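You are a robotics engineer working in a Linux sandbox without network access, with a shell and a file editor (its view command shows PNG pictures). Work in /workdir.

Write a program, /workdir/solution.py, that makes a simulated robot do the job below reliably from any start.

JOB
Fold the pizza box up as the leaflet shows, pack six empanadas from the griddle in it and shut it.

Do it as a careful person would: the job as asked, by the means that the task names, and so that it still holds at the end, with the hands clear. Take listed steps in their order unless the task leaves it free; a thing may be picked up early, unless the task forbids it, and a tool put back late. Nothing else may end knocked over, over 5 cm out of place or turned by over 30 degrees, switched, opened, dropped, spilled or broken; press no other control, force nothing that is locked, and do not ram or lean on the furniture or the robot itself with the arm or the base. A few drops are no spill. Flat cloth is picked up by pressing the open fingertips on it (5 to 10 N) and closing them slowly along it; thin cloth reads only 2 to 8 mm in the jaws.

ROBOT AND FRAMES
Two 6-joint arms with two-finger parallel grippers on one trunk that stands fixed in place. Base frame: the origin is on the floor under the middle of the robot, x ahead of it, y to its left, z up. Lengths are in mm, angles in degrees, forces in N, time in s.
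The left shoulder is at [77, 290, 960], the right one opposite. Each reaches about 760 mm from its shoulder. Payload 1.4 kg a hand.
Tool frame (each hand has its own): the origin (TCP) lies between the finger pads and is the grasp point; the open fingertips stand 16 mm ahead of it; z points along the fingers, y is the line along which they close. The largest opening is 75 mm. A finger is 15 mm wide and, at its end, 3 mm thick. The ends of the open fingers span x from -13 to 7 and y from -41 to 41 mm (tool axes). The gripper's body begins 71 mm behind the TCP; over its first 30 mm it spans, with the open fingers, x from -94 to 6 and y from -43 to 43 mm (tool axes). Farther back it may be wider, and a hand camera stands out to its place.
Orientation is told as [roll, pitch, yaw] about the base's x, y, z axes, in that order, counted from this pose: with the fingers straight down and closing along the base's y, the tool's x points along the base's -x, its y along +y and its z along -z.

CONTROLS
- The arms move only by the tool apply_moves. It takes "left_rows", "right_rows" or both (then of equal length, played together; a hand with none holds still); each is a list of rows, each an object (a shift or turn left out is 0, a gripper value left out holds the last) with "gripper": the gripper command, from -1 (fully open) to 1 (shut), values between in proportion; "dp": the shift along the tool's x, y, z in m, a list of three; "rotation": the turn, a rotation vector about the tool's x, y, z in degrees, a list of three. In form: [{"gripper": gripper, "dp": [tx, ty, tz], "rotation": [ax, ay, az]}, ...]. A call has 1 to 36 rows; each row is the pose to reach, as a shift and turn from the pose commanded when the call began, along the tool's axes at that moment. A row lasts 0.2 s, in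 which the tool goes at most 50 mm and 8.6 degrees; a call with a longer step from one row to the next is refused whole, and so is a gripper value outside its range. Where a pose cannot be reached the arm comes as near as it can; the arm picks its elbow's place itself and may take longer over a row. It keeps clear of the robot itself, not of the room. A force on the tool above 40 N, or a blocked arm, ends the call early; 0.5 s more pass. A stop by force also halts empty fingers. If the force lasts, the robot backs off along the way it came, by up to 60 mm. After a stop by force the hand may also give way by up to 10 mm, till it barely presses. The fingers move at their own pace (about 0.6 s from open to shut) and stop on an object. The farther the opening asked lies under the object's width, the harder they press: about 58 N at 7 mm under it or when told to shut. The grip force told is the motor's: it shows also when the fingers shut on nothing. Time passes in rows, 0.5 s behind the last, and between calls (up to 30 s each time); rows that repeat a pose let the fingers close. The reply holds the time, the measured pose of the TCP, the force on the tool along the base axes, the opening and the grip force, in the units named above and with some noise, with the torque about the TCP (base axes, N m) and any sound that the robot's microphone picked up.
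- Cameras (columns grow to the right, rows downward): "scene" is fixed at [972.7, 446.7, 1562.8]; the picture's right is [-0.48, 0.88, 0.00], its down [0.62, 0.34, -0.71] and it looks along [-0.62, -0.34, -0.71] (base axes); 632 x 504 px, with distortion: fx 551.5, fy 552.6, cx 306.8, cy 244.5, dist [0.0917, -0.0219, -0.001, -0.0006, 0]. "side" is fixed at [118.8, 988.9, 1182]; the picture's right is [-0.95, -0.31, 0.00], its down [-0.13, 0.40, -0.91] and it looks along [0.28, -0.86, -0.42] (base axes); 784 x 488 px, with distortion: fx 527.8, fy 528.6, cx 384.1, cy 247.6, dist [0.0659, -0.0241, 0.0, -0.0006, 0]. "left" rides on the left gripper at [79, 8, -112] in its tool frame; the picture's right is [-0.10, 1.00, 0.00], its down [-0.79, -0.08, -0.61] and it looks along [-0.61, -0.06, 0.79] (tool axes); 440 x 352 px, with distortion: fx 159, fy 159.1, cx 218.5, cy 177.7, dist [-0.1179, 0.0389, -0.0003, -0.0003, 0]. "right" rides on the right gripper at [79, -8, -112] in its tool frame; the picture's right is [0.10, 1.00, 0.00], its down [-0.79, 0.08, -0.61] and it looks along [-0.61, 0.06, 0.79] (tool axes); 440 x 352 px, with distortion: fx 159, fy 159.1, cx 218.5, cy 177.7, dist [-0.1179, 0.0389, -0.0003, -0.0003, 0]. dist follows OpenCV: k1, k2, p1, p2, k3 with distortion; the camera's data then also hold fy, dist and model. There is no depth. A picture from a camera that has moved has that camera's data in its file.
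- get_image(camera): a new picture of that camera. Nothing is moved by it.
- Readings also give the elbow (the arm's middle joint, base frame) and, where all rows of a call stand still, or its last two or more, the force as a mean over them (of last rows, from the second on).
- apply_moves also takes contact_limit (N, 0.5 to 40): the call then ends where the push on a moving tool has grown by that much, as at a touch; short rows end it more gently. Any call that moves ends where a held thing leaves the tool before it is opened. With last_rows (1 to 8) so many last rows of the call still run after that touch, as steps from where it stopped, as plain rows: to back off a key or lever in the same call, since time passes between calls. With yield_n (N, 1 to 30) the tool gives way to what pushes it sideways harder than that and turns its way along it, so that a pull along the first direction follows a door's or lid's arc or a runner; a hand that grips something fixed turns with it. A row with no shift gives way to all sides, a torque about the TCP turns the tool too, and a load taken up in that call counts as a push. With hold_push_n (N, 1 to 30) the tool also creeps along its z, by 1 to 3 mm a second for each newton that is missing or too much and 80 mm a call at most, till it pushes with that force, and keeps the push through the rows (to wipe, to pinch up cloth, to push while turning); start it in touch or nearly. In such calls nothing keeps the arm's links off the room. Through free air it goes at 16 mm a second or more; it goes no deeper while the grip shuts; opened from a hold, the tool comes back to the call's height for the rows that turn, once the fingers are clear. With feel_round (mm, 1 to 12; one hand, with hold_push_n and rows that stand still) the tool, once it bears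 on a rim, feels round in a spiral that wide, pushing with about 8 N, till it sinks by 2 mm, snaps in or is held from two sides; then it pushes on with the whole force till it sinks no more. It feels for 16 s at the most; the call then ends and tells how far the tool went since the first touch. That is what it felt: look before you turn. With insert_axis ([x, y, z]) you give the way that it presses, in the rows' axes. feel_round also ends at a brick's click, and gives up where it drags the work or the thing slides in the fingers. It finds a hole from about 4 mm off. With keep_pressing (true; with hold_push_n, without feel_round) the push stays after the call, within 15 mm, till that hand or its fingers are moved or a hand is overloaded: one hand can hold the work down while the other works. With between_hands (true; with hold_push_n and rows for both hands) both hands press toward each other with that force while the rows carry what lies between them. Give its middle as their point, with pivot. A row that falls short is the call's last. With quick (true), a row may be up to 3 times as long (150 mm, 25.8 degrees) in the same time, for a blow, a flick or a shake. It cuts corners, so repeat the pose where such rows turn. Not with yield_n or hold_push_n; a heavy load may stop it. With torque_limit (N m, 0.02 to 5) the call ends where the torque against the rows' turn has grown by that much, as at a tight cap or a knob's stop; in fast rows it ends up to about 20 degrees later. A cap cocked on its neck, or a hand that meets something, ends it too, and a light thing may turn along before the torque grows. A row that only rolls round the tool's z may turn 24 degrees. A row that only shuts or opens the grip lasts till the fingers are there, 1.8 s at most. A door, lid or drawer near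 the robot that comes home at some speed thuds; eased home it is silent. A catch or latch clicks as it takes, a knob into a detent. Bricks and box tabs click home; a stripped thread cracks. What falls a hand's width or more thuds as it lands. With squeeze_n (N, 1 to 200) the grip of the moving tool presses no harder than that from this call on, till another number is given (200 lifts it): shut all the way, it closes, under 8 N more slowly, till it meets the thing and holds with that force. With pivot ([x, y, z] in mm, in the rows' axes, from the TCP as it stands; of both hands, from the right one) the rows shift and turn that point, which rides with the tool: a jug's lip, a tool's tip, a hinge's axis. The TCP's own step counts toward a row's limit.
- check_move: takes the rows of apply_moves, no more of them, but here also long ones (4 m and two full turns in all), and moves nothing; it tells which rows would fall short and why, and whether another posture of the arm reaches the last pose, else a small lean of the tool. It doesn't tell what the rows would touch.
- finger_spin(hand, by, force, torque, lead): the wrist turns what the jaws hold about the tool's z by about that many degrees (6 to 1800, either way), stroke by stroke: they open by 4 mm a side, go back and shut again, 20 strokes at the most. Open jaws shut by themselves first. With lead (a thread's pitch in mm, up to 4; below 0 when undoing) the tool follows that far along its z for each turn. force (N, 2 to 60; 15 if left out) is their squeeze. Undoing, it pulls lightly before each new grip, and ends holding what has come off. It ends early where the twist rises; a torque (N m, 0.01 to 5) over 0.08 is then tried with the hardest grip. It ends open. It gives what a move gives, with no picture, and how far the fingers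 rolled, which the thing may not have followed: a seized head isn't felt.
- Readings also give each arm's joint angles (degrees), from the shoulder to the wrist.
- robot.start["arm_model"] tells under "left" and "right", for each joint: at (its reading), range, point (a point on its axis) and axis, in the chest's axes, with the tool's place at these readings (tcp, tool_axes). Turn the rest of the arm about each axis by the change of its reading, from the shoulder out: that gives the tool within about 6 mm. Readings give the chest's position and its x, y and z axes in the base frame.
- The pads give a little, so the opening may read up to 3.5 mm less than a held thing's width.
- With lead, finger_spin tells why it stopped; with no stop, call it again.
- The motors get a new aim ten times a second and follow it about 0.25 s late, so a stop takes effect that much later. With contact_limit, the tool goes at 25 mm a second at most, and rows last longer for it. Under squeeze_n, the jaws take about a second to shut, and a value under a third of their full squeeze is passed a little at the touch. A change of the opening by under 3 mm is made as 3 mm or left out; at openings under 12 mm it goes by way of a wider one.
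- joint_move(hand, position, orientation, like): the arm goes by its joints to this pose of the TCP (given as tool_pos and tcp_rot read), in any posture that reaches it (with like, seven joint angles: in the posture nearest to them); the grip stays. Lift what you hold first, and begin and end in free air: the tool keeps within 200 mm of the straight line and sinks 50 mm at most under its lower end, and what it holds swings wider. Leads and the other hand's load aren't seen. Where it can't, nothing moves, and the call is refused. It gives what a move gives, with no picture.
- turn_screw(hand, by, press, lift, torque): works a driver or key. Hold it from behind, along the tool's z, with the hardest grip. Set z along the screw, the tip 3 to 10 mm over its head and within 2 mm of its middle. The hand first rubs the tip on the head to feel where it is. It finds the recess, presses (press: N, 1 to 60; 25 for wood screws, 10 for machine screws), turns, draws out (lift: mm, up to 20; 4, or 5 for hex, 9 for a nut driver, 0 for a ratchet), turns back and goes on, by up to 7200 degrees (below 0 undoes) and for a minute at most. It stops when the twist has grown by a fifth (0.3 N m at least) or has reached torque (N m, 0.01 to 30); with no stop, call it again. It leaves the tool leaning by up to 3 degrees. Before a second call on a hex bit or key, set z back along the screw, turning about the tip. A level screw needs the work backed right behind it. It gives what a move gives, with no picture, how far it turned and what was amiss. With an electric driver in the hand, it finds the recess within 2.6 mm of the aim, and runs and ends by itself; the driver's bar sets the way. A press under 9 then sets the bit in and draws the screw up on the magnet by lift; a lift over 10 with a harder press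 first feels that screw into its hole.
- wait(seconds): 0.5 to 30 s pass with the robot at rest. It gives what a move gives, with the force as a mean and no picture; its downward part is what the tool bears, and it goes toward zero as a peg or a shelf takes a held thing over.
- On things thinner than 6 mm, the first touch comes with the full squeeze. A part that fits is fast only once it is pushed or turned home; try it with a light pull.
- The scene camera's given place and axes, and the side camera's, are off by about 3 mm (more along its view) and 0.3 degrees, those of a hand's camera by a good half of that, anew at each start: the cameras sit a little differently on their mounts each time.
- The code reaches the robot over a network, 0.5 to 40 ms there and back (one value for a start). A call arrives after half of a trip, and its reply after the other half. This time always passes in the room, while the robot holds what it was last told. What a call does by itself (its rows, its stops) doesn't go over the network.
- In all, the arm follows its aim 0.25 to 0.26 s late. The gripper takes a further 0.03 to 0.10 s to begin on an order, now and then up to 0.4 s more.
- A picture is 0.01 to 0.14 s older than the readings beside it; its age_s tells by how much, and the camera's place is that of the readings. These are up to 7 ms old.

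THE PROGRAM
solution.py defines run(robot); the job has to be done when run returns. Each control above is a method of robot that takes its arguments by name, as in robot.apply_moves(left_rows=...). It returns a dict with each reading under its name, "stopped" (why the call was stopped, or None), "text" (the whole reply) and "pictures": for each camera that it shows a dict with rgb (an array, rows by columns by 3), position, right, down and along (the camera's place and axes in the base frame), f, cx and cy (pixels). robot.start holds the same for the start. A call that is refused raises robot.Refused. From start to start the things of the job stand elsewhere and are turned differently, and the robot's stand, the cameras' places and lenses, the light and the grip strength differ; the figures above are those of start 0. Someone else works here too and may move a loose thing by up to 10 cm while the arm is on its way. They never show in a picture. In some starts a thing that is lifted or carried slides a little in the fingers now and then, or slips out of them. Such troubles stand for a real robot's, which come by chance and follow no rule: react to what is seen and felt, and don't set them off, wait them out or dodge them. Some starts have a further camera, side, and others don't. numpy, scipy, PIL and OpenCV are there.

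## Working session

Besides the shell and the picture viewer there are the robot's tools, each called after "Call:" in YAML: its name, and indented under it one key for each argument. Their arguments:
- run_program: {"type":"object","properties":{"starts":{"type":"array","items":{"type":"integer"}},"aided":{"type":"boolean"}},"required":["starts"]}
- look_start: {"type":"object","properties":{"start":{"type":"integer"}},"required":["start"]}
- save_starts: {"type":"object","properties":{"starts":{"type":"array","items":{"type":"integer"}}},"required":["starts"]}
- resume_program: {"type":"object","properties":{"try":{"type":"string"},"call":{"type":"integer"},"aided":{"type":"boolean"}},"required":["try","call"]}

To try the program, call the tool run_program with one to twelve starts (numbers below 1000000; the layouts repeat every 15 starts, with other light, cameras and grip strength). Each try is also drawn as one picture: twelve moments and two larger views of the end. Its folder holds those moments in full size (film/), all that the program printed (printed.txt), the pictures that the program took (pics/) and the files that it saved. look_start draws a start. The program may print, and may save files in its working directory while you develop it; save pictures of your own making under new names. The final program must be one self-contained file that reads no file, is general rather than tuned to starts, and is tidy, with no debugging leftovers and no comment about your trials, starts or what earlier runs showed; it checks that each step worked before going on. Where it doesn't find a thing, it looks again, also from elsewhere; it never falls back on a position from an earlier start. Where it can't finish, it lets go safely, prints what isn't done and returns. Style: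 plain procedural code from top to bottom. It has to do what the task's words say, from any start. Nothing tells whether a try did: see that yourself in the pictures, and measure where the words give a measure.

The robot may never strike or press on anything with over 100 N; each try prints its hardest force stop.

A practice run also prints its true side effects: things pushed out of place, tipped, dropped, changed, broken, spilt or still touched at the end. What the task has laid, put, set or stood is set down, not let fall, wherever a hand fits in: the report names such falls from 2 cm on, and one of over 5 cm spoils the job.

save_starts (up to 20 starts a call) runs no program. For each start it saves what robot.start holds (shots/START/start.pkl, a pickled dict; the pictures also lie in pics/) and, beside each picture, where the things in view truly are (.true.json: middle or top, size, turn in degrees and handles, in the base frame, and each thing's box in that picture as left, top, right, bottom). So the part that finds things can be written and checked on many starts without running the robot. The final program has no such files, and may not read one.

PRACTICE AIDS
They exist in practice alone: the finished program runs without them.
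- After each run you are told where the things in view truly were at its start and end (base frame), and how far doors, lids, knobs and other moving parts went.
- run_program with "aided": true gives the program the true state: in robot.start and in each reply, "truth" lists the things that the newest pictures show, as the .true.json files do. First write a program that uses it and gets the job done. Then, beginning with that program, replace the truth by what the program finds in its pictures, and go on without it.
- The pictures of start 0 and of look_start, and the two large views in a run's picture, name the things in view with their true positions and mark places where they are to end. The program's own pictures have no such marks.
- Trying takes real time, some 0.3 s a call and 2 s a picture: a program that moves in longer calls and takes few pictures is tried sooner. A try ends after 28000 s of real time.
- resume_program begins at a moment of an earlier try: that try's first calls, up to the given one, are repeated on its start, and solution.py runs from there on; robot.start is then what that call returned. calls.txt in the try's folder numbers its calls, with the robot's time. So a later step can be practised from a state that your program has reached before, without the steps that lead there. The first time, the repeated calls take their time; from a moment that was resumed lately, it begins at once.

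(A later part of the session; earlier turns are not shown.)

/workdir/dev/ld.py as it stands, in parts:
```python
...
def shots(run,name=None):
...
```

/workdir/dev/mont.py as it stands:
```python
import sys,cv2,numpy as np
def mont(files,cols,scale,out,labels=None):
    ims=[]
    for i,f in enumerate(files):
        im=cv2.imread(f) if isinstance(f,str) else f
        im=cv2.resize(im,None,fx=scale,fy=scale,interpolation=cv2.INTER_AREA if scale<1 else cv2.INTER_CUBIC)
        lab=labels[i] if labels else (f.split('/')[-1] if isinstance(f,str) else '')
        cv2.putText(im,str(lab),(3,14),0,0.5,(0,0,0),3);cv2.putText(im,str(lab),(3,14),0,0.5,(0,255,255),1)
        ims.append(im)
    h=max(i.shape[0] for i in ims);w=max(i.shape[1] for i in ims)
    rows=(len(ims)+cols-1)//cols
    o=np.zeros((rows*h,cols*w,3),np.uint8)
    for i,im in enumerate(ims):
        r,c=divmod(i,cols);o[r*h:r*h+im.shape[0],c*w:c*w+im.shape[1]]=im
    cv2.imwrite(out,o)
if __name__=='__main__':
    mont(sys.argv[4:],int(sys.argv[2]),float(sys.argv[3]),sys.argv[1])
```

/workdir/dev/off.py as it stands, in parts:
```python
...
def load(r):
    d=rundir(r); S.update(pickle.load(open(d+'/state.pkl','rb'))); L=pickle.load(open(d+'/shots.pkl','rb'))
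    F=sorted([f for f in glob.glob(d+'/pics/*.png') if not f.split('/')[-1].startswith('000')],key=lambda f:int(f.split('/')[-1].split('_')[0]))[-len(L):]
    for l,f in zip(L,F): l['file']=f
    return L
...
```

```bash
cd /workdir; ./sm 111 '^MARK' 40 | tr '\n' ' ' | sed 's/MARK //g; s/####/\n/g; s/find_blank [0-9]* survey [0-9]*//g'; echo; ./lg 111_start8 'MARK fold_sides' | head -40;  ./lg 111_start5 'MARK fold_ears' | head -30
```

```text
 111_start0  fold_sides 155 to_work_place 183 fold_ears 234 fold_front 299 fold_lid_flaps 547 pack 706 shut_lid 753 
 111_start1  fold_sides 195 to_work_place 230 fold_ears 281 fold_front 345 fold_lid_flaps 556 pack 712 shut_lid 758 
 111_start10  fold_sides 163 to_work_place 191 fold_ears 242 fold_front 303 fold_lid_flaps 473 pack 638 shut_lid 712 
 111_start11  fold_sides 129 to_work_place 163 fold_ears 214 fold_front 282 fold_lid_flaps 443 pack 602 shut_lid 648 
 111_start12  fold_sides 160 to_work_place 188 fold_ears 239 fold_front 305 fold_lid_flaps 466 
 111_start14  fold_sides 138 to_work_place 166 fold_ears 217 fold_front 279 fold_lid_flaps 452 pack 611 shut_lid 658 
 111_start2  fold_sides 118 to_work_place 146 fold_ears 204 fold_front 263 fold_lid_flaps 427 
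 111_start3  fold_sides 159 to_work_place 187 fold_ears 238 fold_front 293 fold_lid_flaps 474 pack 645 
 111_start5  fold_sides 129 to_work_place 157 fold_ears 208 
 111_start6  fold_sides 138 to_work_place 166 fold_ears 217 
 111_start7  fold_sides 149 to_work_place 177 fold_ears 235 fold_front 299 fold_lid_flaps 538 pack 697 shut_lid 744 
 111_start8  fold_sides 129 to_work_place 157 
MARK fold_sides 129
== bring_to [375. 207.  10.] 
== shove 1 [375. 207.  10.] 
131 shove:858 l[100,58,28] F[-7,4,-1] w2/31 box=(410,169,742,6,0) RS=90
132 shove:861 l[43,107,100][84,109,99] F[-1,1,1] w40/0 box=(378,205,742,10,0) LS=80 RS=80
>> look t243/385 box 378,205,10 err [-0. -0. -0.]  
>> calibrate t273/420 box 378,205,10 err [-0. -0. -0.]  
MARK to_work_place 157
== fold_ear left 1 1 168 89 
>> look t276/425 box 377,205,10 err [-1. -0. -0.]  
== hold right 0 -140 28 45 20 
162 hold:1086 r[-4,-143,2] F[0,0,-20] w0/46 
== sweep_ear left 1 1 168 
164 sweep_ear:1106 l[136,144,28] F[8,0,-2] w0/27 
165 sweep_ear:1107 l[96,66,30] F[2,-2,-1] w0/26 RS=70 RBE=166
166 sweep_ear:1108 
167 sweep_ear:1109 l[77,141,97] F[2,0,2] w0/26 RBE=95
>> look t295/458 box 378,206,10 err [ 0.  1. -0.]  
170 fold_ear:1120 r[-1,-141,90] F[2,1,2] w0/45 
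== fold_ear left -1 1 158 89 
>> look t301/468 box 378,205,10 err [0. 0. 0.] RS 75(70) 
== hold right 0 -140 28 45 20 
174 hold:1086 r[-5,-142,2] F[5,4,-20] w0/45 
== sweep_ear left -1 1 158 
176 sweep_ear:1106 l[-132,145,25] F[-1,-3,-3] w0/26 
177 sweep_ear:1107 l[-94,68,25] F[-4,-4,0] w0/25 LS=75 LBE=166
178 sweep_ear:1108 LBE=167
179 sweep_ear:1109 l[-81,136,99] F[5,3,2] w0/26 LBE=96
>> look t320/502 box 376,204,10 err [-2. -1. -0.] RS 74(70) 
182 fold_ear:1120 r[-1,-141,90] F[1,1,2] w0/45 
== fold_ear left 1 -1 148 84 
190 travel:762 l[8,-90,183] F[24,-36,31] w0/26  left hand out of reach, : row 2 (row 2: the arm would meet the other arm; short by 22.0 mm a
!! look a move fell short
!! fold_ear a move fell short
!!!! a move fell short
>> END t339/533 box 376,204,10 err [-2. -1. -0.] RS 74(70) 
MARK fold_ears 208
== crease_front 
>> look t391/617 box 390,208,6 err [ 1.  3. -0.]  
== hold right -10 -127 36 50 16 
214 hold:1086 r[-10,-131,4] F[0,1,-17] w0/37 box=(389,205,742,6,0)
== nudge_left_side 
216 nudge_left_side:1182 l[-133,60,97] F[-1,0,3] w0/39 box=(389,205,741,6,0) LS=82
219 crease_front:1197 l[99,71,23] F[2,0,-1] w2/28 box=(389,205,742,5,0) RS=91
220 crease_front:1200 l[104,55,95] F[79,-55,16] w0/42 box=(390,206,742,6,0) RS=80 row8 LEFT
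223 crease_front:1200 l[105,43,117] F[5,-4,0] w0/41 
224 crease_front:1201 
225 crease_front:1203 l[101,64,52] F[-6,4,0] w0/41 
226 crease_front:1204 r[-11,-129,89] F[5,4,3] w0/37 
227 crease_front:1205 l[88,66,3] F[-16,4,-13] w0/42 box=(390,206,741,6,0) RS=78
>> look t434/699 box 392,206,6 err [ 2. -0. -0.]  
== raise_front 
235 raise_front:1217 r[-31,-203,7] F[2,3,-3] w0/37 
236 raise_front:1218 r[-25,-157,83] F[0,2,2] w0/37 
237 raise_front:1221 r[-29,-133,101] F[0,0,2] w0/38 
238 raise_front:1221 r[-31,-120,103] F[0,1,0] w0/38 
239 raise_front:1221 r[-33,-111,84][-33,-101,95] F[1,2,-1] w15/0 
== roll_front 
240 roll_front:1249 r[-40,-106,62][-40,-84,83] F[3,3,-1] w30/0 
241 roll_front:1249 r[-39,-113,37][-37,-79,65] F[1,2,-1] w44/0 
242 roll_front:1249 r[-38,-121,22][-36,-77,50] F[4,5,-2] w52/0 
243 roll_front:1249 r[-35,-119,14][-33,-73,37] F[1,3,-1] w52/0 
== pinch_front 
244 pinch_front:1231 r[-52,-96,14][-53,-50,15] F[7,11,0] w46/0 LFE=92 LS=81
245 pinch_front:1235 r[-50,-87,12][-51,-48,13] F[5,9,-1] w39/0 LFE=104
246 pinch_front:1235 r[-50,-85,7][-52,-52,8] F[1,2,-2] w33/0 LFE=108
```

```bash
cd /workdir; ./lg 111_start6 '== raise_front' | head -50
```

```text
== raise_front 
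241 raise_front:1217 r[-30,-202,9] F[2,2,-2] w0/44 FW=10
242 raise_front:1218 r[-25,-168,70] F[0,3,4] w0/44 FW=40 WT=8 IW=7
243 raise_front:1221 r[-27,-148,86] F[0,4,5] w0/44 box=(397,200,741,5,0) FW=56 RFE=89
244 raise_front:1221 r[-29,-127,96] F[-1,4,2] w0/44 FW=70
245 raise_front:1221 r[-32,-109,92][-32,-99,103] F[2,6,-3] w15/0 LFE=89 FW=88 WT=7 IW=6 RFE=90
== roll_front 
246 roll_front:1249 r[-33,-101,77][-33,-80,99] F[4,8,-6] w30/0 LFE=92 FW=90 WT=18 IW=13
247 roll_front:1249 r[-34,-99,61][-34,-67,91] F[7,11,-10] w44/0 box=(397,200,741,4,0) LFE=94 FW=91 WT=35 IW=12
248 roll_front:1249 r[-32,-102,55][-32,-60,85] F[11,14,-19] w52/0 LFE=96 FW=90 WT=43 IW=13
249 roll_front:1249 r[-32,-102,53][-32,-57,79] F[18,19,-29] w52/0 LFE=97 FW=91 WT=50
== pinch_front 
250 pinch_front:1231 r[-32,-98,56][-33,-52,57] F[5,10,-12] w46/1 LS=86 LFE=98 FW=90 WT=67 IW=27
251 roll_front:1256 r[-31,-92,64][-33,-38,114] F[6,9,-14] w74/0 LS=82 FW=91 WT=53 IW=10
252 roll_front:1249 r[-30,-91,63][-32,-51,95] F[7,10,-14] w52/0 box=(397,201,741,4,0) WT=55 IW=11
253 roll_front:1249 r[-29,-91,59][-30,-47,87] F[11,12,-24] w52/0 LS=85 LFE=99 FW=90 WT=67 IW=16
== pinch_front 
254 pinch_front:1231 r[-30,-87,60][-31,-41,63] F[7,12,-11] w46/1 LFE=98
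255 roll_front:1256 r[-22,-78,68][-27,-25,120] F[-1,-2,-6] w74/0 LS=84 LFE=97 WT=58 IW=15
256 roll_front:1249 r[-23,-79,66][-25,-40,99] F[-1,0,-7] w52/0 LFE=88 FW=84 WT=64 IW=21
257 roll_front:1249 r[-23,-81,56][-25,-38,85] F[3,2,-12] w51/0 LS=87 LFE=89 FW=82 WT=79 IW=23
== pinch_front 
258 pinch_front:1231 r[-24,-73,55][-26,-28,60] F[8,14,-7] w46/0 LS=88 WT=82 IW=26 RFE=89
259 roll_front:1256 r[-22,-77,66][-27,-25,119] F[-4,-4,-4] w74/0 LS=84 LFE=98 FW=88 WT=67 IW=15
!! roll_front the inner wall did not go down
!!!! the inner wall did not go down
>> END t499/852 box 395,202,5 err [-2.  1.  1.] LFE 88(98) FW 11(88) WT 0(67) IW 0(15) 
```

```bash
cd /workdir; wc -l src/*.py main.py; cat solution.py; ls runs | tail -15
```

```text
   200 src/a_model.py
   333 src/b_sight.py
   145 src/c_motion.py
   140 src/d_survey.py
   253 src/e_flaps.py
   233 src/f_front.py
    10 src/g_wings.py
   179 src/h_pack.py
   147 src/i_lid.py
    25 src/z_run.py
  1665 main.py
  3330 total
import sys; sys.path.insert(0,'/workdir/dev')
from w import *
def run(robot): steps(robot,ALL,resume='106')
108_start7
109_start0
110_start0
111_start0
111_start1
111_start10
111_start11
111_start12
111_start14
111_start2
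111_start3
111_start5
111_start6
111_start7
111_start8
```

```bash
cd /workdir; cat src/h_pack.py; cat src/z_run.py
```

```text
# ---------------------------------------------------------------- finding the empanadas

EMPANADA = np.array(  # its hull: the crimped rim and the dome, the straight side toward -y
    [(39 * cos(t), -15 + 37 * sin(t), z) for t in range(-9, 190, 9) for z in (11, 16)] +
    [(a * cos(t), -4 + b * sin(t), z) for a, b, z in ((38.5, 17.5, 13), (35, 15, 22), (24.5, 9, 29)) for t in range(0, 360, 15)])


def slopes(layer, half):
    """At each cell the direction in which the layer rises, fading where it rises by less than half."""
    gx, gy = (cv2.Sobel(layer, cv2.CV_32F, k, 1 - k) / 8 for k in (0, 1))
    return np.array([gx, gy]) / np.sqrt(gx * gx + gy * gy + half ** 2)


def spot_empanadas(shot, centre, reach, cell=2.5):
    """Match an empanada's golden outline all over this square. Returns score, x, y and heading of each match."""
    line, n = np.arange(-reach - 66, reach + 66.1, cell), int(60 / cell)
    grid = np.stack(np.meshgrid(line, line, indexing='ij'), -1) + centre[:2]
    rgb, shown = from_above(shot, 'rgb', 12, grid)
    shown = cv2.erode(shown.astype(np.float32), np.ones((5, 5)))
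    gold = cv2.GaussianBlur(rgb[..., 0] - rgb[..., 2], None, 1.2 / cell)
    fields, gold = shown * slopes(gold, 4 * cell), shown * np.clip((gold - 40) / 45, 0, 1)
    eye = camera_of(shot, S['x'])[0]
    slant = (centre[:2] - eye[:2]) / (eye[2] - S['x'][2] - 20)
    headings, scores = np.arange(0, 360, 6), []
    for heading in headings:
        points = EMPANADA @ rz(heading).T
        hull = cv2.convexHull(np.rint(((points[:, :2] + slant * (points[:, 2:] - 12)) / cell + n) * 16).astype(np.int32))
        inside = cv2.fillConvexPoly(np.zeros((2 * n + 1,) * 2, np.uint8), hull[:, 0, ::-1].copy(), 255, cv2.LINE_AA, 4)
        inside = cv2.GaussianBlur(inside.astype(np.float32), None, 1 / cell)
        kernels = slopes(inside, 90)
        match = sum(cv2.filter2D(field, -1, kernel) for field, kernel in zip(fields, kernels)) / np.hypot(*kernels).sum()
        gap = cell * cv2.distanceTransform((inside < 128).astype(np.uint8), cv2.DIST_L2, 5)
        ring = (abs(gap - 7) < 2.5).astype(np.float32)
        within, around = (cv2.filter2D(gold, -1, part / part.sum()) for part in (inside, ring))
        scores.append(match * np.maximum(0, within - 1.5 * around))
    scores, found = np.array(scores), []
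    best = scores.max(0) * (abs(grid - centre[:2]).max(-1) <= reach)
    while best.max() > .2:
        i, j = np.unravel_index(best.argmax(), best.shape)
        near = scores[:, i - 1:i + 2, j - 1:j + 2]
        weight = np.maximum(0, near - .92 * near.max()) * (cos(headings - headings[near[:, 1, 1].argmax()]) > .8)[:, None, None]
        x, y = np.tensordot(weight.sum(0), grid[i - 1:i + 2, j - 1:j + 2], 2) / weight.sum()
        heading = atan(weight.sum((1, 2)) @ sin(headings), weight.sum((1, 2)) @ cos(headings))
        found.append(vec(best[i, j], x, y, heading))
        best[np.linalg.norm((grid - (x, y)) @ rz(heading)[:2, :2] / (62, 36), axis=-1) < 1] = 0
    return found


def empanadas_from(views, least=.3):
    """What the right hand sees from these places, each with the middle of the square to search."""
    found = []
    for view, centre, reach in views:
        travel('right', view)
        found += [e for e in spot_empanadas(snap('right'), centre, reach) if e[0] > least]
    found.sort(key=lambda e: -e[0])
    return [e for i, e in enumerate(found) if all(np.linalg.norm(e[1:3] - better[1:3]) > 30 for better in found[:i])]


def views_over_griddle(y):
    for x, z, pitch, middle in ((350, 200, -3, 270), (470, 200, -20, 470), (560, 170, -36, 620)):
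        yield in_room((x, y, S['x'][2] + z), ori(0, 0, pitch), 75), vec(middle, y), 220


def place_in_box(e):
    return to_box(vec(*e[1:3], S['x'][2]))[:2]


# ---------------------------------------------------------------- packing

SLOTS = [vec(u, v) for u in (-45, 45) for v in (-48, 2, 52)]
GRIP_HEIGHT, OVER_WALLS = 9, 66
OVER_BOX = at((-15, -10, 170), ori(5, 0, -17), 75)


def grip_for(e):
    """The fingertips' place in the box frame, the tool's heading and its pitch for taking this empanada."""
    P = vec(*place_in_box(e), GRIP_HEIGHT)

    def spare(heading, pitch):
        R = ori(heading, 0, pitch)
        camera = S['x'][:3] + box_frame()[1] @ (P + R @ vec(79, 0, -128))
        return min(camera[0] - 180, *(room(joints_for('right', at(P + z * UP, R))[0]) for z in (0, OVER_WALLS)))

    grips = [(heading, pitch) for pitch in (-30, -33, -22, -14, -6, 2, 9, 15) for heading in e[3] - S['x'][3] + vec(0, 180)]
    return (P, *max(grips, key=lambda grip: min(spare(*grip), 18)))


def gap_beside(e, others):
    """The room for a finger between this empanada and its nearest neighbour."""
    apart = [abs((other[1:3] - e[1:3]) @ rz(e[3])[:2, :2]) for other in others if other is not e]
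    return min([40] + [across - 43 for along, across in apart if along < 55])


def holding():
    return S['reply']['right_grasp_force'] > 1.2


def close_gently():
    """Close in on the empanada by steps, short of a squeeze that would dent it."""
    for width in (43.5, 42.3, 41.2, 40.3, 39.4, 38.4, 37.2):
        for ask in (52, width):
            call('apply_moves', right_rows=[dict(gripper=1 - ask / 37.5)], squeeze_n=7.9)
        dwell(.5)
        if S['reply']['right_grasp_force'] > 2.8:
            return
    raise Trouble('the jaws found no empanada')


def carry_to(P, R):
    """Lift the empanada just over the walls, take it to this place and set it down."""
    here = at(tip_of('right'), box_frame()[1].T @ true_pose('right', *read_pose('right'))[1])
    rise = GRIP_HEIGHT + OVER_WALLS - here['tip'][2]
    move('right', *[dict(here, tip=here['tip'] + share * rise * UP) for share in (.05, .2, 1)], step=20, carry_on=holding)
    travel('right', at(P + OVER_WALLS * UP, R), carry_on=holding)
    move('right', at(P + 8 * UP, R), at(P + 3 * UP, R), at(P, R), step=12, carry_on=holding)
    move('right', *[at(P, R, 52)] * 3, at(P + 100 * UP, R, 52), step=15)


def pack_one(e, slot, w):
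    """Go down to the empanada, looking again on the way, and put it in the slot. False if it is gone."""
    P, heading, pitch = grip_for(e)
    travel('right', at(P + 100 * UP, ori(heading, 0, pitch), w), squeeze_n=7.9)
    trail = np.zeros(3)
    for height in (OVER_WALLS, 36):
        view = at(P + height * UP - trail, ori(heading, 0, pitch), w)
        seen = [other for other in empanadas_from([(view, e[1:3], 40)], .2) if np.linalg.norm(other[1:3] - e[1:3]) < 15]
        if not seen:
            return False
        e, trail = seen[0], tip_of('right') - view['tip']
        P, heading = vec(*place_in_box(e), GRIP_HEIGHT), heading + (e[3] - S['x'][3] - heading + 90) % 180 - 90
    R = ori(heading, 0, pitch)
    move('right', *[at(P + height * UP - trail, R, w) for height in (30, 20, 10, 4, 0)])
    close_gently()
    while pitch > -30 and (pitch > -10 and slot[0] > 0 or not reaches('right', at((*slot, 75), ori(0, 0, pitch)), spare=15)):
        pitch -= 2
    try:
        carry_to(vec(slot[0] - pitch / 12, slot[1], GRIP_HEIGHT), ori(0, 0, pitch))
    except Trouble:
        if holding():
            take_aim('right', *read_pose('right'))
            carry_to(P, R)
        raise
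    return True


def in_slot(e, slot):
    return (abs(place_in_box(e) - slot) < (17, 15)).all() and abs(sin(e[3] - S['x'][3])) < .45


def pack():
    """Fill the slots, the near column first. One that slipped inside the box is laid straight."""
    bring_to(best_place(vec(388, 58, 3), vec(10, 15, 4), [(u, -120) for u in (-90, 0, 90)]), (8, 10, 3))
    park('left')
    lying, tidied, y = [], 0, -200
    for attempt in range(20):
        look('right', [OVER_BOX], reach=14)
        packed = empanadas_from([(OVER_BOX, S['x'][:2], 75)])
        astray = [e for e in packed if not any(in_slot(e, slot) for slot in SLOTS)][:3 - tidied]
        if len(packed) >= 6 and not astray:
            return
        if not lying and not astray:
            lying = [e for e in empanadas_from(views_over_griddle(y), .37 - .008 * attempt) if abs(place_in_box(e)).max() > HALF]
            lying = sorted(lying[:6 - len(packed)], key=lambda e: e[1] + 400 * (gap_beside(e, lying) < 12))
            y = np.mean([e[2] for e in lying]) if lying else -200 + 90 * (-1) ** attempt
        if not lying and not astray:
            continue
        tidied += bool(astray)
        e, others = (astray[0], packed) if astray else (lying.pop(0), lying)
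        taken = [place_in_box(other) for other in packed if other is not e]
        slot = max(SLOTS, key=lambda slot: min([1] + [(abs(p - slot) / (78, 40)).max() for p in taken]))
        try:
            if not pack_one(e, slot, np.clip(38 + gap_beside(e, others), 52, 62)):
                lying = []
        except Trouble:
            back_off()
            lying = []
    raise Trouble('not all six empanadas are in the box')


# ---------------------------------------------------------------- the job

def begin(robot):
    S.clear()
    S.update(robot=robot, reply=robot.start, x=np.zeros(len(SPREAD)), cov=np.diag(SPREAD ** 2), clicks=0, locked=[],
             lag=np.zeros(6), seen=np.zeros(MAP_SIZE), bare=np.zeros(MAP_SIZE))
    S['aim'] = {hand: read_pose(hand) for hand in HANDS}
    S['x'][2] = ROUGH_TABLE


def run(robot):
    begin(robot)
    steps = [(find_blank, 'finding the flat box'), (survey, 'looking over the table'), (fold_sides, 'folding up the sides'),
             (to_work_place, 'placing the box'), (fold_ears, 'folding in the ears'), (fold_front, 'locking the front wall'),
             (fold_lid_flaps, "folding up the lid's flaps"), (pack, 'packing the empanadas'), (shut_lid, 'shutting the lid')]
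    for done, (step, _) in enumerate(steps):
        try:
            step()
        except Trouble as trouble:
            back_off()
            print('Stopped: %s. Not done: %s.' % (trouble, ', '.join(name for _, name in steps[done:])))
            return
    print('The box is folded, holds six empanadas and is shut.')
```

```bash
cd /workdir; ./lg 111_start12 'MARK fold_lid_flaps' | cut -c1-220 | head -60
```

```text
MARK fold_lid_flaps 466
== bring_to [387.  58.   3.] 
== shove 1 [387.  58.   3.] 
468 shove:858 l[101,60,27] F[-2,1,0] w2/29 box=(389,67,742,4,0)
469 shove:861 l[83,47,99][124,46,99] F[-10,6,-1] w40/0 box=(392,56,742,3,0)
>> look t891/1527 box 388,58,3 err [-4.  2.  0.] WT 90(83) IW 90(96) 
>> look t900/1537 box 387,57,3 err [-5.  1.  0.] WT 90(83) IW 90(96) 
== pack_one [-45. -48.] 62.0 
>> look t944/1626 box 387,58,3 err [-5.  2.  0.] WT 89(83) IW 90(96) 
== pack_one [-45. -48.] 62.0 
>> look t988/1713 box 387,57,3 err [-5.  1.  0.] WT 89(83) IW 90(96) 
== pack_one [-45. -48.] 62.0 
>> look t1036/1822 box 387,57,3 err [-5.  1.  0.] WT 89(83) IW 90(96) 
== pack_one [-45. -48.] 62.0 
>> look t1078/1914 box 387,58,3 err [-5.  2.  0.] WT 88(83) IW 90(96) 
== pack_one [-45. -48.] 62.0 
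>> look t1118/1989 box 387,58,3 err [-5.  2.  0.] WT 88(83) IW 90(96) 
== pack_one [-45. -48.] 62.0 
>> look t1158/2064 box 387,58,3 err [-5.  2.  0.] WT 88(83) IW 90(96) 
== pack_one [-45. -48.] 62.0 
>> look t1199/2137 box 387,57,3 err [-5.  1.  0.] WT 87(83) IW 90(96) 
== pack_one [-45. -48.] 62.0 
>> look t1240/2207 box 387,57,3 err [-5.  1.  0.] WT 87(83) IW 90(96) 
== pack_one [-45. -48.] 62.0 
>> look t1278/2271 box 387,58,3 err [-5.  2.  0.] WT 87(83) IW 90(96) 
== pack_one [-45. -48.] 62.0 
>> look t1318/2344 box 387,58,3 err [-5.  2.  0.] WT 86(83) IW 90(96) 
== pack_one [-45. -48.] 62.0 
>> look t1359/2412 box 387,57,3 err [-5.  1.  0.] IW 90(96) 
== pack_one [-45. -48.] 62.0 
>> look t1402/2487 box 387,58,3 err [-5.  2.  0.] IW 90(96) 
== pack_one [-45. -48.] 62.0 
>> look t1442/2555 box 387,58,3 err [-5.  2.  0.] IW 90(96) 
== pack_one [-45. -48.] 62.0 
>> look t1481/2621 box 387,58,3 err [-5.  2.  0.] IW 90(96) 
== pack_one [-45. -48.] 62.0 
>> look t1520/2690 box 388,57,3 err [-4.  1.  0.] IW 90(96) 
== pack_one [-45. -48.] 62.0 
>> look t1560/2755 box 387,58,3 err [-5.  2.  0.] IW 90(96) 
== pack_one [-45. -48.] 62.0 
>> look t1602/2830 box 387,57,3 err [-5.  1.  0.] IW 90(96) 
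== pack_one [-45. -48.] 62.0 
>> look t1641/2897 box 387,58,3 err [-5.  2.  0.] IW 90(96) 
== pack_one [-45. -48.] 62.0 
>> look t1681/2962 box 387,58,3 err [-5.  2.  0.] IW 90(96) 
== pack_one [-45. -48.] 62.0 
!!!! not all six empanadas are in the box
>> END t1717/3025 box 387,58,3 err [-5.  2.  0.] IW 90(96) 
```

```bash
cd /workdir; cat src/c_motion.py; cat dev/w.py; cat lg
```

```text
# ---------------------------------------------------------------- moving

def at(tip, R, w=None, finger=0, ask=None, push=(0, 0, 0), other=(0, 0, 0)):
    """A waypoint in the box frame: this finger's tip (0: the middle) at opening w, bearing on what
    it touches with push, and the other finger with other. ask is the opening ordered, if not w."""
    return dict(tip=np.array(tip, float), R=R, w=w, finger=finger, ask=w if ask is None else ask,
                push=np.array(push, float), other=np.array(other, float))


def landing(way):
    """Waypoints that come down slowly onto this one, so that the touch is no blow."""
    return [dict(way, tip=way['tip'] + height * UP, push=0 * UP, other=0 * UP) for height in (15, 8, 4, 1, -2)] + [way]


def joints_for(hand, way):
    """The joint readings at a waypoint, and the lag that makes its forces."""
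    c, B = box_frame()
    R = B @ way['R']
    near, far = (R @ [0, s * way['finger'] * (way['w'] or 0) / 2, TIP] for s in (1, -1))
    q = inverse(hand, *reading_for(hand, c + B @ way['tip'] - near, R))
    push, other = B @ way['push'], B @ way['other']
    return q, lag_for(hand, q, push + other, (np.cross(near, push) + np.cross(far, other)) / 1000)


def reaches(hand, *ways, spare=2):
    return all(room(joints_for(hand, way)[0]) > spare for way in ways)


def aim_at(hand, way, extra):
    q, lag = joints_for(hand, way)
    if room(q) < -4:
        raise Trouble('out of reach of the %s arm' % hand)
    lag = lag + extra
    lag *= min(1, MOST_LAG / max(abs(lag).max(), 1e-6))
    return (*forward(hand, np.clip(q + lag, LOW, HIGH)), way['ask'])


def in_steps(start, aims, step, turn):
    rows, (p0, R0) = [], start
    for p, R, ask in aims:
        swing = turn_of(R0.T @ R)
        n = int(max(1, np.ceil(np.linalg.norm(p - p0) / step), np.ceil(np.linalg.norm(swing) / turn)))
        rows += [(p0 + (p - p0) * i / n, R0 @ turned(swing * i / n), ask) for i in range(1, n + 1)]
        p0, R0 = p, R
    return rows


def row_from(start, p, R, ask):
    row = dict(dp=(start[1].T @ (p - start[0]) / 1000).tolist(), rotation=turn_of(start[1].T @ R).tolist())
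    if ask is not None:
        row['gripper'] = float(np.clip(1 - ask / 37.5, -1, 1))
    return row


def call(control, **arguments):
    """Use a control of the robot. Returns why it stopped early, if it did."""
    try:
        reply = S['reply'] = getattr(S['robot'], control)(**arguments)
    except S['robot'].Refused as refusal:
        return 'refused: %s' % refusal
    S['clicks'] += sum(line.count('click') for line in reply['text'].split('\n') if 'heard' in line)
    return reply['stopped'] or ('a move fell short' if 'out of reach' in reply['text'] else None)


def take_aim(hand, p, R):
    """A stop leaves it unknown where a loaded hand is aimed, so give it its aim outright."""
    angles = Rotation.from_matrix(R @ FINGERS_DOWN).as_euler('xyz', degrees=True)
    for _ in range(3):
        if not call('joint_move', hand=hand, position=p.tolist(), orientation=angles.tolist(),
                    like=S['reply'][hand + '_joint angles']):
            S['aim'][hand] = p, R
            return
    S['aim'][hand] = read_pose(hand)


def play(aims, step=30, turn=7, carry_on=lambda: True, **options):
    """Drive the hands through their aims. Card that slips from the pads stops a call: carry on."""
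    paths = {hand: in_steps(S['aim'][hand], aims[hand], step, turn) for hand in aims}
    count, done, slips = max(map(len, paths.values())), 0, 0
    paths = {hand: path + path[-1:] * (count - len(path)) for hand, path in paths.items()}
    while done < count:
        rows = {hand + '_rows': [row_from(S['aim'][hand], *row) for row in path[done:done + 36]]
                for hand, path in paths.items()}
        stopped = call('apply_moves', **rows, **options)
        if not stopped:
            done = min(count, done + 36)
            S['aim'].update({hand: path[done - 1][:2] for hand, path in paths.items()})
        elif 'left the tool' in stopped and carry_on() and slips < 8:
            row = re.search(r'row (\d+)', stopped)
            slips, done = slips + 1, min(count, done + (int(row.group(1)) if row else 36)) - 1
            for hand in sorted(HANDS, key=paths.__contains__):
                take_aim(hand, *(paths[hand][done][:2] if hand in paths else S['aim'][hand]))
        else:
            S['aim'].update({hand: read_pose(hand) for hand in HANDS})
            raise Trouble(stopped)


def move(hand, *ways, **options):
    play({hand: [aim_at(hand, way, 0) for way in ways]}, **options)


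def press_on(hand, way, gain=.5, **options):
    """Move against a load of unknown size, adding the lag that earlier such moves have left."""
    play({hand: [aim_at(hand, way, S['lag'])]}, **options)
    behind = joints_for(hand, way)[0] - inverse(hand, *read_pose(hand))
    S['lag'] = np.clip(S['lag'] + gain * behind, -MOST_LAG, MOST_LAG)
    return tip_of(hand, way['finger']) - way['tip']


def set_jaws(hand, w):
    play({hand: [(*S['aim'][hand], w)]})


def dwell(seconds):
    call('wait', seconds=seconds)


def travel(hand, way, **options):
    """Go straight through free air, turning the hand the way round that its joints allow."""
    p0, R0 = S['aim'][hand]
    p1, R1, ask = aim_at(hand, way, 0)
    q0, q1, aims = inverse(hand, p0, R0), inverse(hand, p1, R1), []
    n = int(max(1, np.ceil(np.linalg.norm(p1 - p0) / 40), np.ceil(abs(q1 - q0).max() / 6.5)))
    for s in np.arange(1, n + 1) / n:
        q = inverse(hand, p0 + (p1 - p0) * s, forward(hand, q0 + (q1 - q0) * s)[1])
        aims.append((*forward(hand, np.clip(q, LOW, HIGH)), ask))
    play({hand: aims + aims[-1:]}, step=48, turn=8.4, **options)


def in_room(p, R, w=None, **more):
    """A waypoint given in the base frame."""
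    return at(to_box(np.array(p, float)), box_frame()[1].T @ R, w, **more)


def leaning(hand, tip, lean, heading):
    """Tool axes in the box frame, the fingers leaning away from the shoulder to reach farther."""
    d = np.array(tip, float) - to_box(SHOULDER[hand])
    away = atan(d[1], d[0])
    return rz(away) @ ry(-lean) @ rz(heading - away) @ FINGERS_DOWN


def park(hand):
    travel(hand, in_room((270, -SIGN[hand] * 450, S['x'][2] + 230), ori(0, 0, -10), 75))

"dev wrapper: logging against the truth, saved shots, checkpoints"
import sys,os,time,pickle,copy,traceback; sys.path[:0]=['/workdir']
import numpy as np, main
from main import *
np.set_printoptions(precision=1,suppress=True,linewidth=220)
LOG=open('log.txt','w',buffering=1); T0=time.time(); D=dict(n=0,truth={},prev={},shots=[],emp=[],grid=None)
def plog(*a): print(*a,file=LOG)
SHORT={'left side':'LS','right side':'RS','left front ear':'LFE','right front ear':'RFE','left back ear':'LBE','right back ear':'RBE','front wall':'FW','wall top':'WT','inner wall':'IW','back wall':'BW','lid':'LID','left lid wing':'LW','right lid wing':'RW','lid flap':'LF'}
def absorb(r):
    T=r.get('truth')
    if not T: return
    D['T']=T
    for t in T:
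        if t['name']=='pizza box': D['truth']['box']=(*[round(a) for a in t['centre']],round(t['yaw']),round(t['tilt']))
        elif 'now' in t and t['name'][10:] in SHORT: D['truth'][SHORT[t['name'][10:]]]=int(round(t['now']))
def changes():
    s=' '.join('%s=%s'%(k,str(v).replace(' ','')) for k,v in D['truth'].items() if D['prev'].get(k,0)!=v); D['prev'].update(D['truth']); return s
class Spy:
    def __init__(s,r): s.r=r; s.start=r.start; s.Refused=r.Refused
    def __getattr__(s,k):
        def f(**a):
            D['n']+=1; r=getattr(s.r,k)(**a); absorb(r)
            if k=='get_image': D['last']=D['n']; return r
            who=[fr.name for fr in traceback.extract_stack() if fr.filename.endswith(('main.py','solution.py','crx.py')) and fr.name not in('play','move','call','press_on','dwell','run')]
            line=[fr.lineno for fr in traceback.extract_stack() if fr.filename.endswith(('main.py','solution.py','crx.py')) and fr.name not in('play','move','call','press_on','dwell','travel')]
            old=S['reply']; S['reply']=r; t='%d %s:%s '%(D['n'],'/'.join(who[-2:]),line[-1] if line else '')
            for h in HANDS:
                if h+'_rows' in a:
                    q=inverse(h,*read_pose(h)); p,R,P,A=links(h,q); J=np.c_[np.cross(A,(p-P)/1000),A]
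                    rw=a[h+'_rows'][-1]; p0,R0=S['aim'][h]; aim=(p0+R0@np.array(rw.get('dp',[0,0,0]))*1000,R0@turned(rw.get('rotation',[0,0,0])))
                    F=np.linalg.solve(J,SPRING*(inverse(h,*aim)-q))[:3]@box_frame()[1]; I=lambda x:str(np.round(x).astype(int).tolist()).replace(' ','')
                    t+='%s%s%s F%s w%.0f/%.0f '%(h[0],I(tip_of(h,-1)),I(tip_of(h,1)) if opening(h)>4 else '',I(F),opening(h),r[h+'_grasp_force'])
            S['reply']=old
            extra=[l.replace('approached as far as the arm can','')[:150] for l in r['text'].split('\n') if l and not l.startswith(('stops so far','clock','left_','right_','chest','left joints','right joints'))]
            plog(('.' if 'travel' in who and not extra else '')+t+changes(),*extra); return r
        return f
def keep(): return {k:copy.deepcopy(v) for k,v in S.items() if k not in('robot','reply')}
def lean(r): return {k:v for k,v in r.items() if k not in('pictures','arm_model')}
_snap=main.snap
def snap(name):
    s=_snap(name); s['n']=D['last']
    D['shots'].append(dict(n=D['last'],name=name,pic={k:v for k,v in s['picture'].items() if k!='rgb'},reply=lean(S['reply']),x=S['x'].copy(),cov=S['cov'].astype(np.float64),truth=dict(D['truth']),T=D.get('T')))
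    return s
main.snap=snap
_fit=main.fit
def fit(shot,*a,**k):
    r=_fit(shot,*a,**k); plog('.  fit',shot['name'],shot.get('n'),'%d/%d'%tuple(r),S['x'][:4]); return r
main.fit=fit
def report(tag=''):
    b=D['truth'].get('box'); x=S['x']
    plog('>> %s t%.0f/%.0f'%(tag,S['reply']['clock'],time.time()-T0),'box %.0f,%.0f,%.0f'%tuple(x[[0,1,3]]),'err',np.round(x[[0,1,3]]-np.array(b)[[0,1,3]]) if b else None,
         ' '.join('%s %.0f(%s)'%(SHORT[n],angle(n),D['truth'].get(SHORT[n])) for n in CREASES if abs(angle(n)-D['truth'].get(SHORT[n],0))>3),changes())
def wrap(name,after=None):
    f=getattr(main,name)
    def g(*a,**k):
        if after is None: plog('==',name,*[x for x in a if isinstance(x,(str,int,float)) or (isinstance(x,np.ndarray) and x.size<4)],*[x['name'] for x in a if isinstance(x,dict) and 'name' in x],k or '')
        try: r=f(*a,**k)
        except Trouble as e: plog('!!',name,str(e)[:100]); raise
        if after: report('%s%s'%(name,'' if r is None or isinstance(r,(list,dict)) else ' -> %s'%(r,)))
        return r
    setattr(main,name,g)
for n in('look','calibrate','find_blank'):
    if hasattr(main,n): wrap(n,True)
for n in getattr(main,'__dict__').copy():
    if n in 'drag bring_to crack raise_flap squeeze shove fold_ear sweep_ear hold nudge_left_side crease_front raise_front roll_front pinch_front seat_tabs pack_one lift_lid swing_lid tuck back_off'.split(): wrap(n)
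def mark(name):
    plog('MARK',name,D['n']); pickle.dump(dict(S=keep(),D={k:D[k] for k in('n','truth','prev')}),open('mark_%s.pkl'%name,'wb'))
def start(robot,resume=None):
    main.begin(Spy(robot)); absorb(robot.start)
    if resume and robot.start['clock']>1:
        import glob,re
        best=(1e9,)
        for f in glob.glob('/workdir/runs/%s*/log.txt'%resume):
            d=os.path.dirname(f); T={int(l.split()[0]):float(l.split()[1]) for l in open(d+'/calls.txt') if l[0].isdigit()}
            for name,n in re.findall(r'^MARK (\S+) (\d+)',open(f).read(),re.M):
                if int(n) in T:
                    m=pickle.load(open(d+'/mark_%s.pkl'%name,'rb'))
                    best=min(best,(abs(T[int(n)]-robot.start['clock'])+sum(np.linalg.norm(m['S']['aim'][h][0]-read_pose(h)[0]) for h in HANDS)/20,d,name,n))
        plog('RESUME',best); d=pickle.load(open(best[1]+'/mark_%s.pkl'%best[2],'rb')); S.update(d['S']); D.update(d['D']); return best[2]
def finish():
    pickle.dump(D['shots'],open('shots.pkl','wb')); pickle.dump(keep(),open('state.pkl','wb')); report('END')
ALL='find_blank survey fold_sides to_work_place fold_ears fold_front fold_lid_flaps pack shut_lid'.split()
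def steps(robot,names,resume=None):
    at_=start(robot,resume)
    if at_ in names: names=names[names.index(at_)+1:]
    try:
        for n in names:
            (getattr(main,n) if isinstance(n,str) else n)()
            if isinstance(n,str): mark(n)
    except Exception as e:
        plog('!!!!',traceback.format_exc()[-600:] if not isinstance(e,Trouble) else e); print('FAILED',str(e)[:100])
    finish()
#!/bin/bash
# lg RUNDIR FROM TO [width]: detailed log between two patterns
awk "/$2/{f=1} /${3:-XXXX}/{f=0} f" /workdir/runs/$1/log.txt | grep -v '^\.' | grep -v 'take_aim\|back_off:' | sed 's/^\([0-9]*\) [a-z_]*\//\1 /; s/stopped in row \([0-9]*\).*hand):/row\1/; s/the held thing left the tool.*/LEFT/; s/the force on the tool passed.*/40N/' | cut -c1-${4:-140}
```

```bash
cd /workdir; grep -n -A45 'look t900' runs/111_start12/printed.txt | cut -c1-260 | head -70; cat runs/111_start12/calls.txt | sed -n 486,515p | cut -c1-200
```

```text
486 937.6 s apply_moves
487 937.6 s get_image
488 940.4 s apply_moves
489 940.4 s get_image
490 944.3 s apply_moves
491 944.4 s get_image
492 945.8 s apply_moves
493 945.8 s get_image
494 949.5 s apply_moves
495 949.5 s get_image
496 958.6 s apply_moves
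497 958.7 s get_image
498 969.1 s apply_moves
499 969.1 s get_image
500 980.2 s apply_moves
501 981.3 s apply_moves
502 981.3 s get_image
503 984.2 s apply_moves
504 984.2 s get_image
505 988.5 s apply_moves
506 988.5 s get_image
507 990.1 s apply_moves
508 990.1 s get_image
509 994.1 s apply_moves
510 994.1 s get_image
511 1005.0 s apply_moves
512 1005.0 s get_image
513 1016.0 s apply_moves
514 1016.1 s get_image
515 1027.7 s apply_moves
```

```bash
cd /workdir; grep -n -A22 'look t900' runs/111_start12/log.txt | cut -c1-200; cat dev/t9.py; cat dev/off.py; ls runs/111_start12/pics | tail -5; python3 - <<'E'
import pickle
sh=pickle.load(open('/workdir/runs/111_start12/shots.pkl','rb'))
for t in sh[-1]['T'] or []: 
    if 'empanada' in t['name'] or 'griddle' in t['name']: print(t)
E
```

```text
689:>> look t900/1537 box 387,57,3 err [-5.  1.  0.] WT 90(83) IW 90(96) 
690-.477 empanadas_from/travel:1369 r[-11,-49,172][-18,26,173] F[8,10,4] w75/0 
691-.479 empanadas_from/travel:1369 r[-53,-292,198][-48,-217,198] F[1,0,2] w75/0 
692-.481 empanadas_from/travel:1369 r[62,-297,198][66,-222,198] F[12,2,6] w75/0 
693-.483 empanadas_from/travel:1369 r[155,-302,174][158,-227,174] F[7,1,1] w75/0 
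694-== pack_one [-45. -48.] 62.0 
695-.485 pack_one/travel:1438 r[-120,-192,110][-122,-129,110] F[-4,-2,-1] w63/0 
696-.486 empanadas_from/travel:1369 r[-121,-192,78][-123,-129,77] F[-2,-1,-2] w63/0 
697-.488 empanadas_from/travel:1369 r[-124,-192,45][-123,-129,45] F[1,1,-2] w63/0 
698-.490 look/travel:754 r[-12,-49,170][-19,25,170] F[8,10,5] w75/0 
699-.  fit right 491 234/286 [387.1  57.8 738.7   3.2]
700-.  fit right 491 229/287 [387.5  57.6 738.7   3.3]
701->> look t944/1626 box 387,58,3 err [-5.  2.  0.] WT 89(83) IW 90(96) 
702-.492 empanadas_from/travel:1369 r[-12,-48,171][-18,26,172] F[1,2,0] w75/0 
703-.494 empanadas_from/travel:1369 r[-49,-241,200][-45,-166,200] F[-4,-1,-2] w75/0 
704-.496 empanadas_from/travel:1369 r[67,-246,200][71,-171,201] F[6,1,2] w75/0 
705-.498 empanadas_from/travel:1369 r[157,-250,171][161,-175,172] F[-3,-2,-2] w75/0 
706-== pack_one [-45. -48.] 62.0 
707-.500 pack_one/travel:1438 r[-121,-193,108][-122,-130,107] F[-1,-2,1] w63/0 
708-.501 empanadas_from/travel:1369 r[-121,-192,77][-122,-129,77] F[-1,-1,-1] w63/0 
709-.503 empanadas_from/travel:1369 r[-124,-193,46][-123,-130,46] F[-1,-1,-2] w63/0 
710-.505 look/travel:754 r[-11,-47,171][-17,27,172] F[-5,-4,-3] w75/0 
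711-.  fit right 506 229/281 [386.9  57.  738.7   3.2]
from off import *
L={l['n']:l for l in load('106_start5')}; ims=[]
for n in (421,453,507,522,524,559):
    l=L[n]; s=shot(l); T=[t for t in l['T'] if t['name']=='empanada']
    tip=true_pose('right',*read_pose('right'))[0]
    t=min(T,key=lambda t:np.linalg.norm(np.array(t['centre'][:2])-tip[:2]))
    f=spot_empanadas(s,np.array(t['centre'][:2]),20)
    print(n,np.round(t['centre']),round(t['yaw']),f, 'table',S['x'][2].round(1),'tip',tip_of('right'))
    im=s['picture']['rgb'].copy()
    for e in f[:1]:
        P=EMPANADA@rz(e[3]).T+[e[1],e[2],S['x'][2]]
        px=project(s,camera_of(s,S['x']),P)[0]; cv2.polylines(im,[cv2.convexHull(np.rint(px).astype(np.int32))],True,(0,255,0),1)
    ims.append(cv2.resize(im[60:300,100:340],None,fx=1.6,fy=1.6))
cv2.imwrite('dev/out/a.png',np.vstack([np.hstack(ims[:3]),np.hstack(ims[3:])])[...,::-1])
print(S['x'][PART['right']], np.sqrt(np.diag(S['cov']))[PART['right']])
"offline helpers"
import sys,glob,pickle; sys.path[:0]=['/workdir','/workdir/dev']
import numpy as np,cv2,main
from main import *
from mont import mont
from t1 import draw
np.set_printoptions(precision=1,suppress=True,linewidth=200)
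def rundir(r): return glob.glob('/workdir/runs/%s'%r+('' if 'start' in r else '*'))[0]
def load(r):
    d=rundir(r); S.update(pickle.load(open(d+'/state.pkl','rb'))); L=pickle.load(open(d+'/shots.pkl','rb'))
    F=sorted([f for f in glob.glob(d+'/pics/*.png') if not f.split('/')[-1].startswith('000')],key=lambda f:int(f.split('/')[-1].split('_')[0]))[-len(L):]
    for l,f in zip(L,F): l['file']=f
    return L
def shot(l,state=True):
    S['reply']=l['reply']
    if state: S['x']=l['x'].copy(); S['cov']=l['cov'].copy()
    return shot_of(l['name'],dict(l['pic'],rgb=cv2.imread(l['file'])[...,::-1].copy()))
833_right.png
836_right.json
836_right.png
838_right.json
838_right.png
{'name': 'empanada', 'centre': [382.0, -110.0, 757.0], 'size': [83.0, 43.0, 27.0], 'yaw': -2.0, 'tilt': 0, 'foot_top_z': [744.0, 771.0]}
{'name': 'empanada', 'centre': [279.0, -112.0, 757.0], 'size': [83.0, 43.0, 27.0], 'yaw': 5.0, 'tilt': 0, 'foot_top_z': [744.0, 771.0]}
{'name': 'empanada', 'centre': [486.0, -187.0, 757.0], 'size': [83.0, 43.0, 27.0], 'yaw': -1.0, 'tilt': 0, 'foot_top_z': [744.0, 771.0]}
{'name': 'empanada', 'centre': [485.0, -109.0, 757.0], 'size': [83.0, 43.0, 27.0], 'yaw': 6.0, 'tilt': 0, 'foot_top_z': [744.0, 771.0]}
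{'name': 'empanada', 'centre': [280.0, -190.0, 757.0], 'size': [83.0, 43.0, 27.0], 'yaw': -4.0, 'tilt': 0, 'foot_top_z': [744.0, 771.0]}
{'name': 'empanada', 'centre': [383.0, -188.0, 757.0], 'size': [83.0, 43.0, 27.0], 'yaw': 7.0, 'tilt': 0, 'foot_top_z': [744.0, 771.0]}
{'name': 'griddle', 'centre': [382.0, -151.0, 745.0], 'size': [170.0, 320.0, 10.0], 'yaw': -89.0, 'tilt': 0, 'foot_top_z': [740.0, 750.0]}
```

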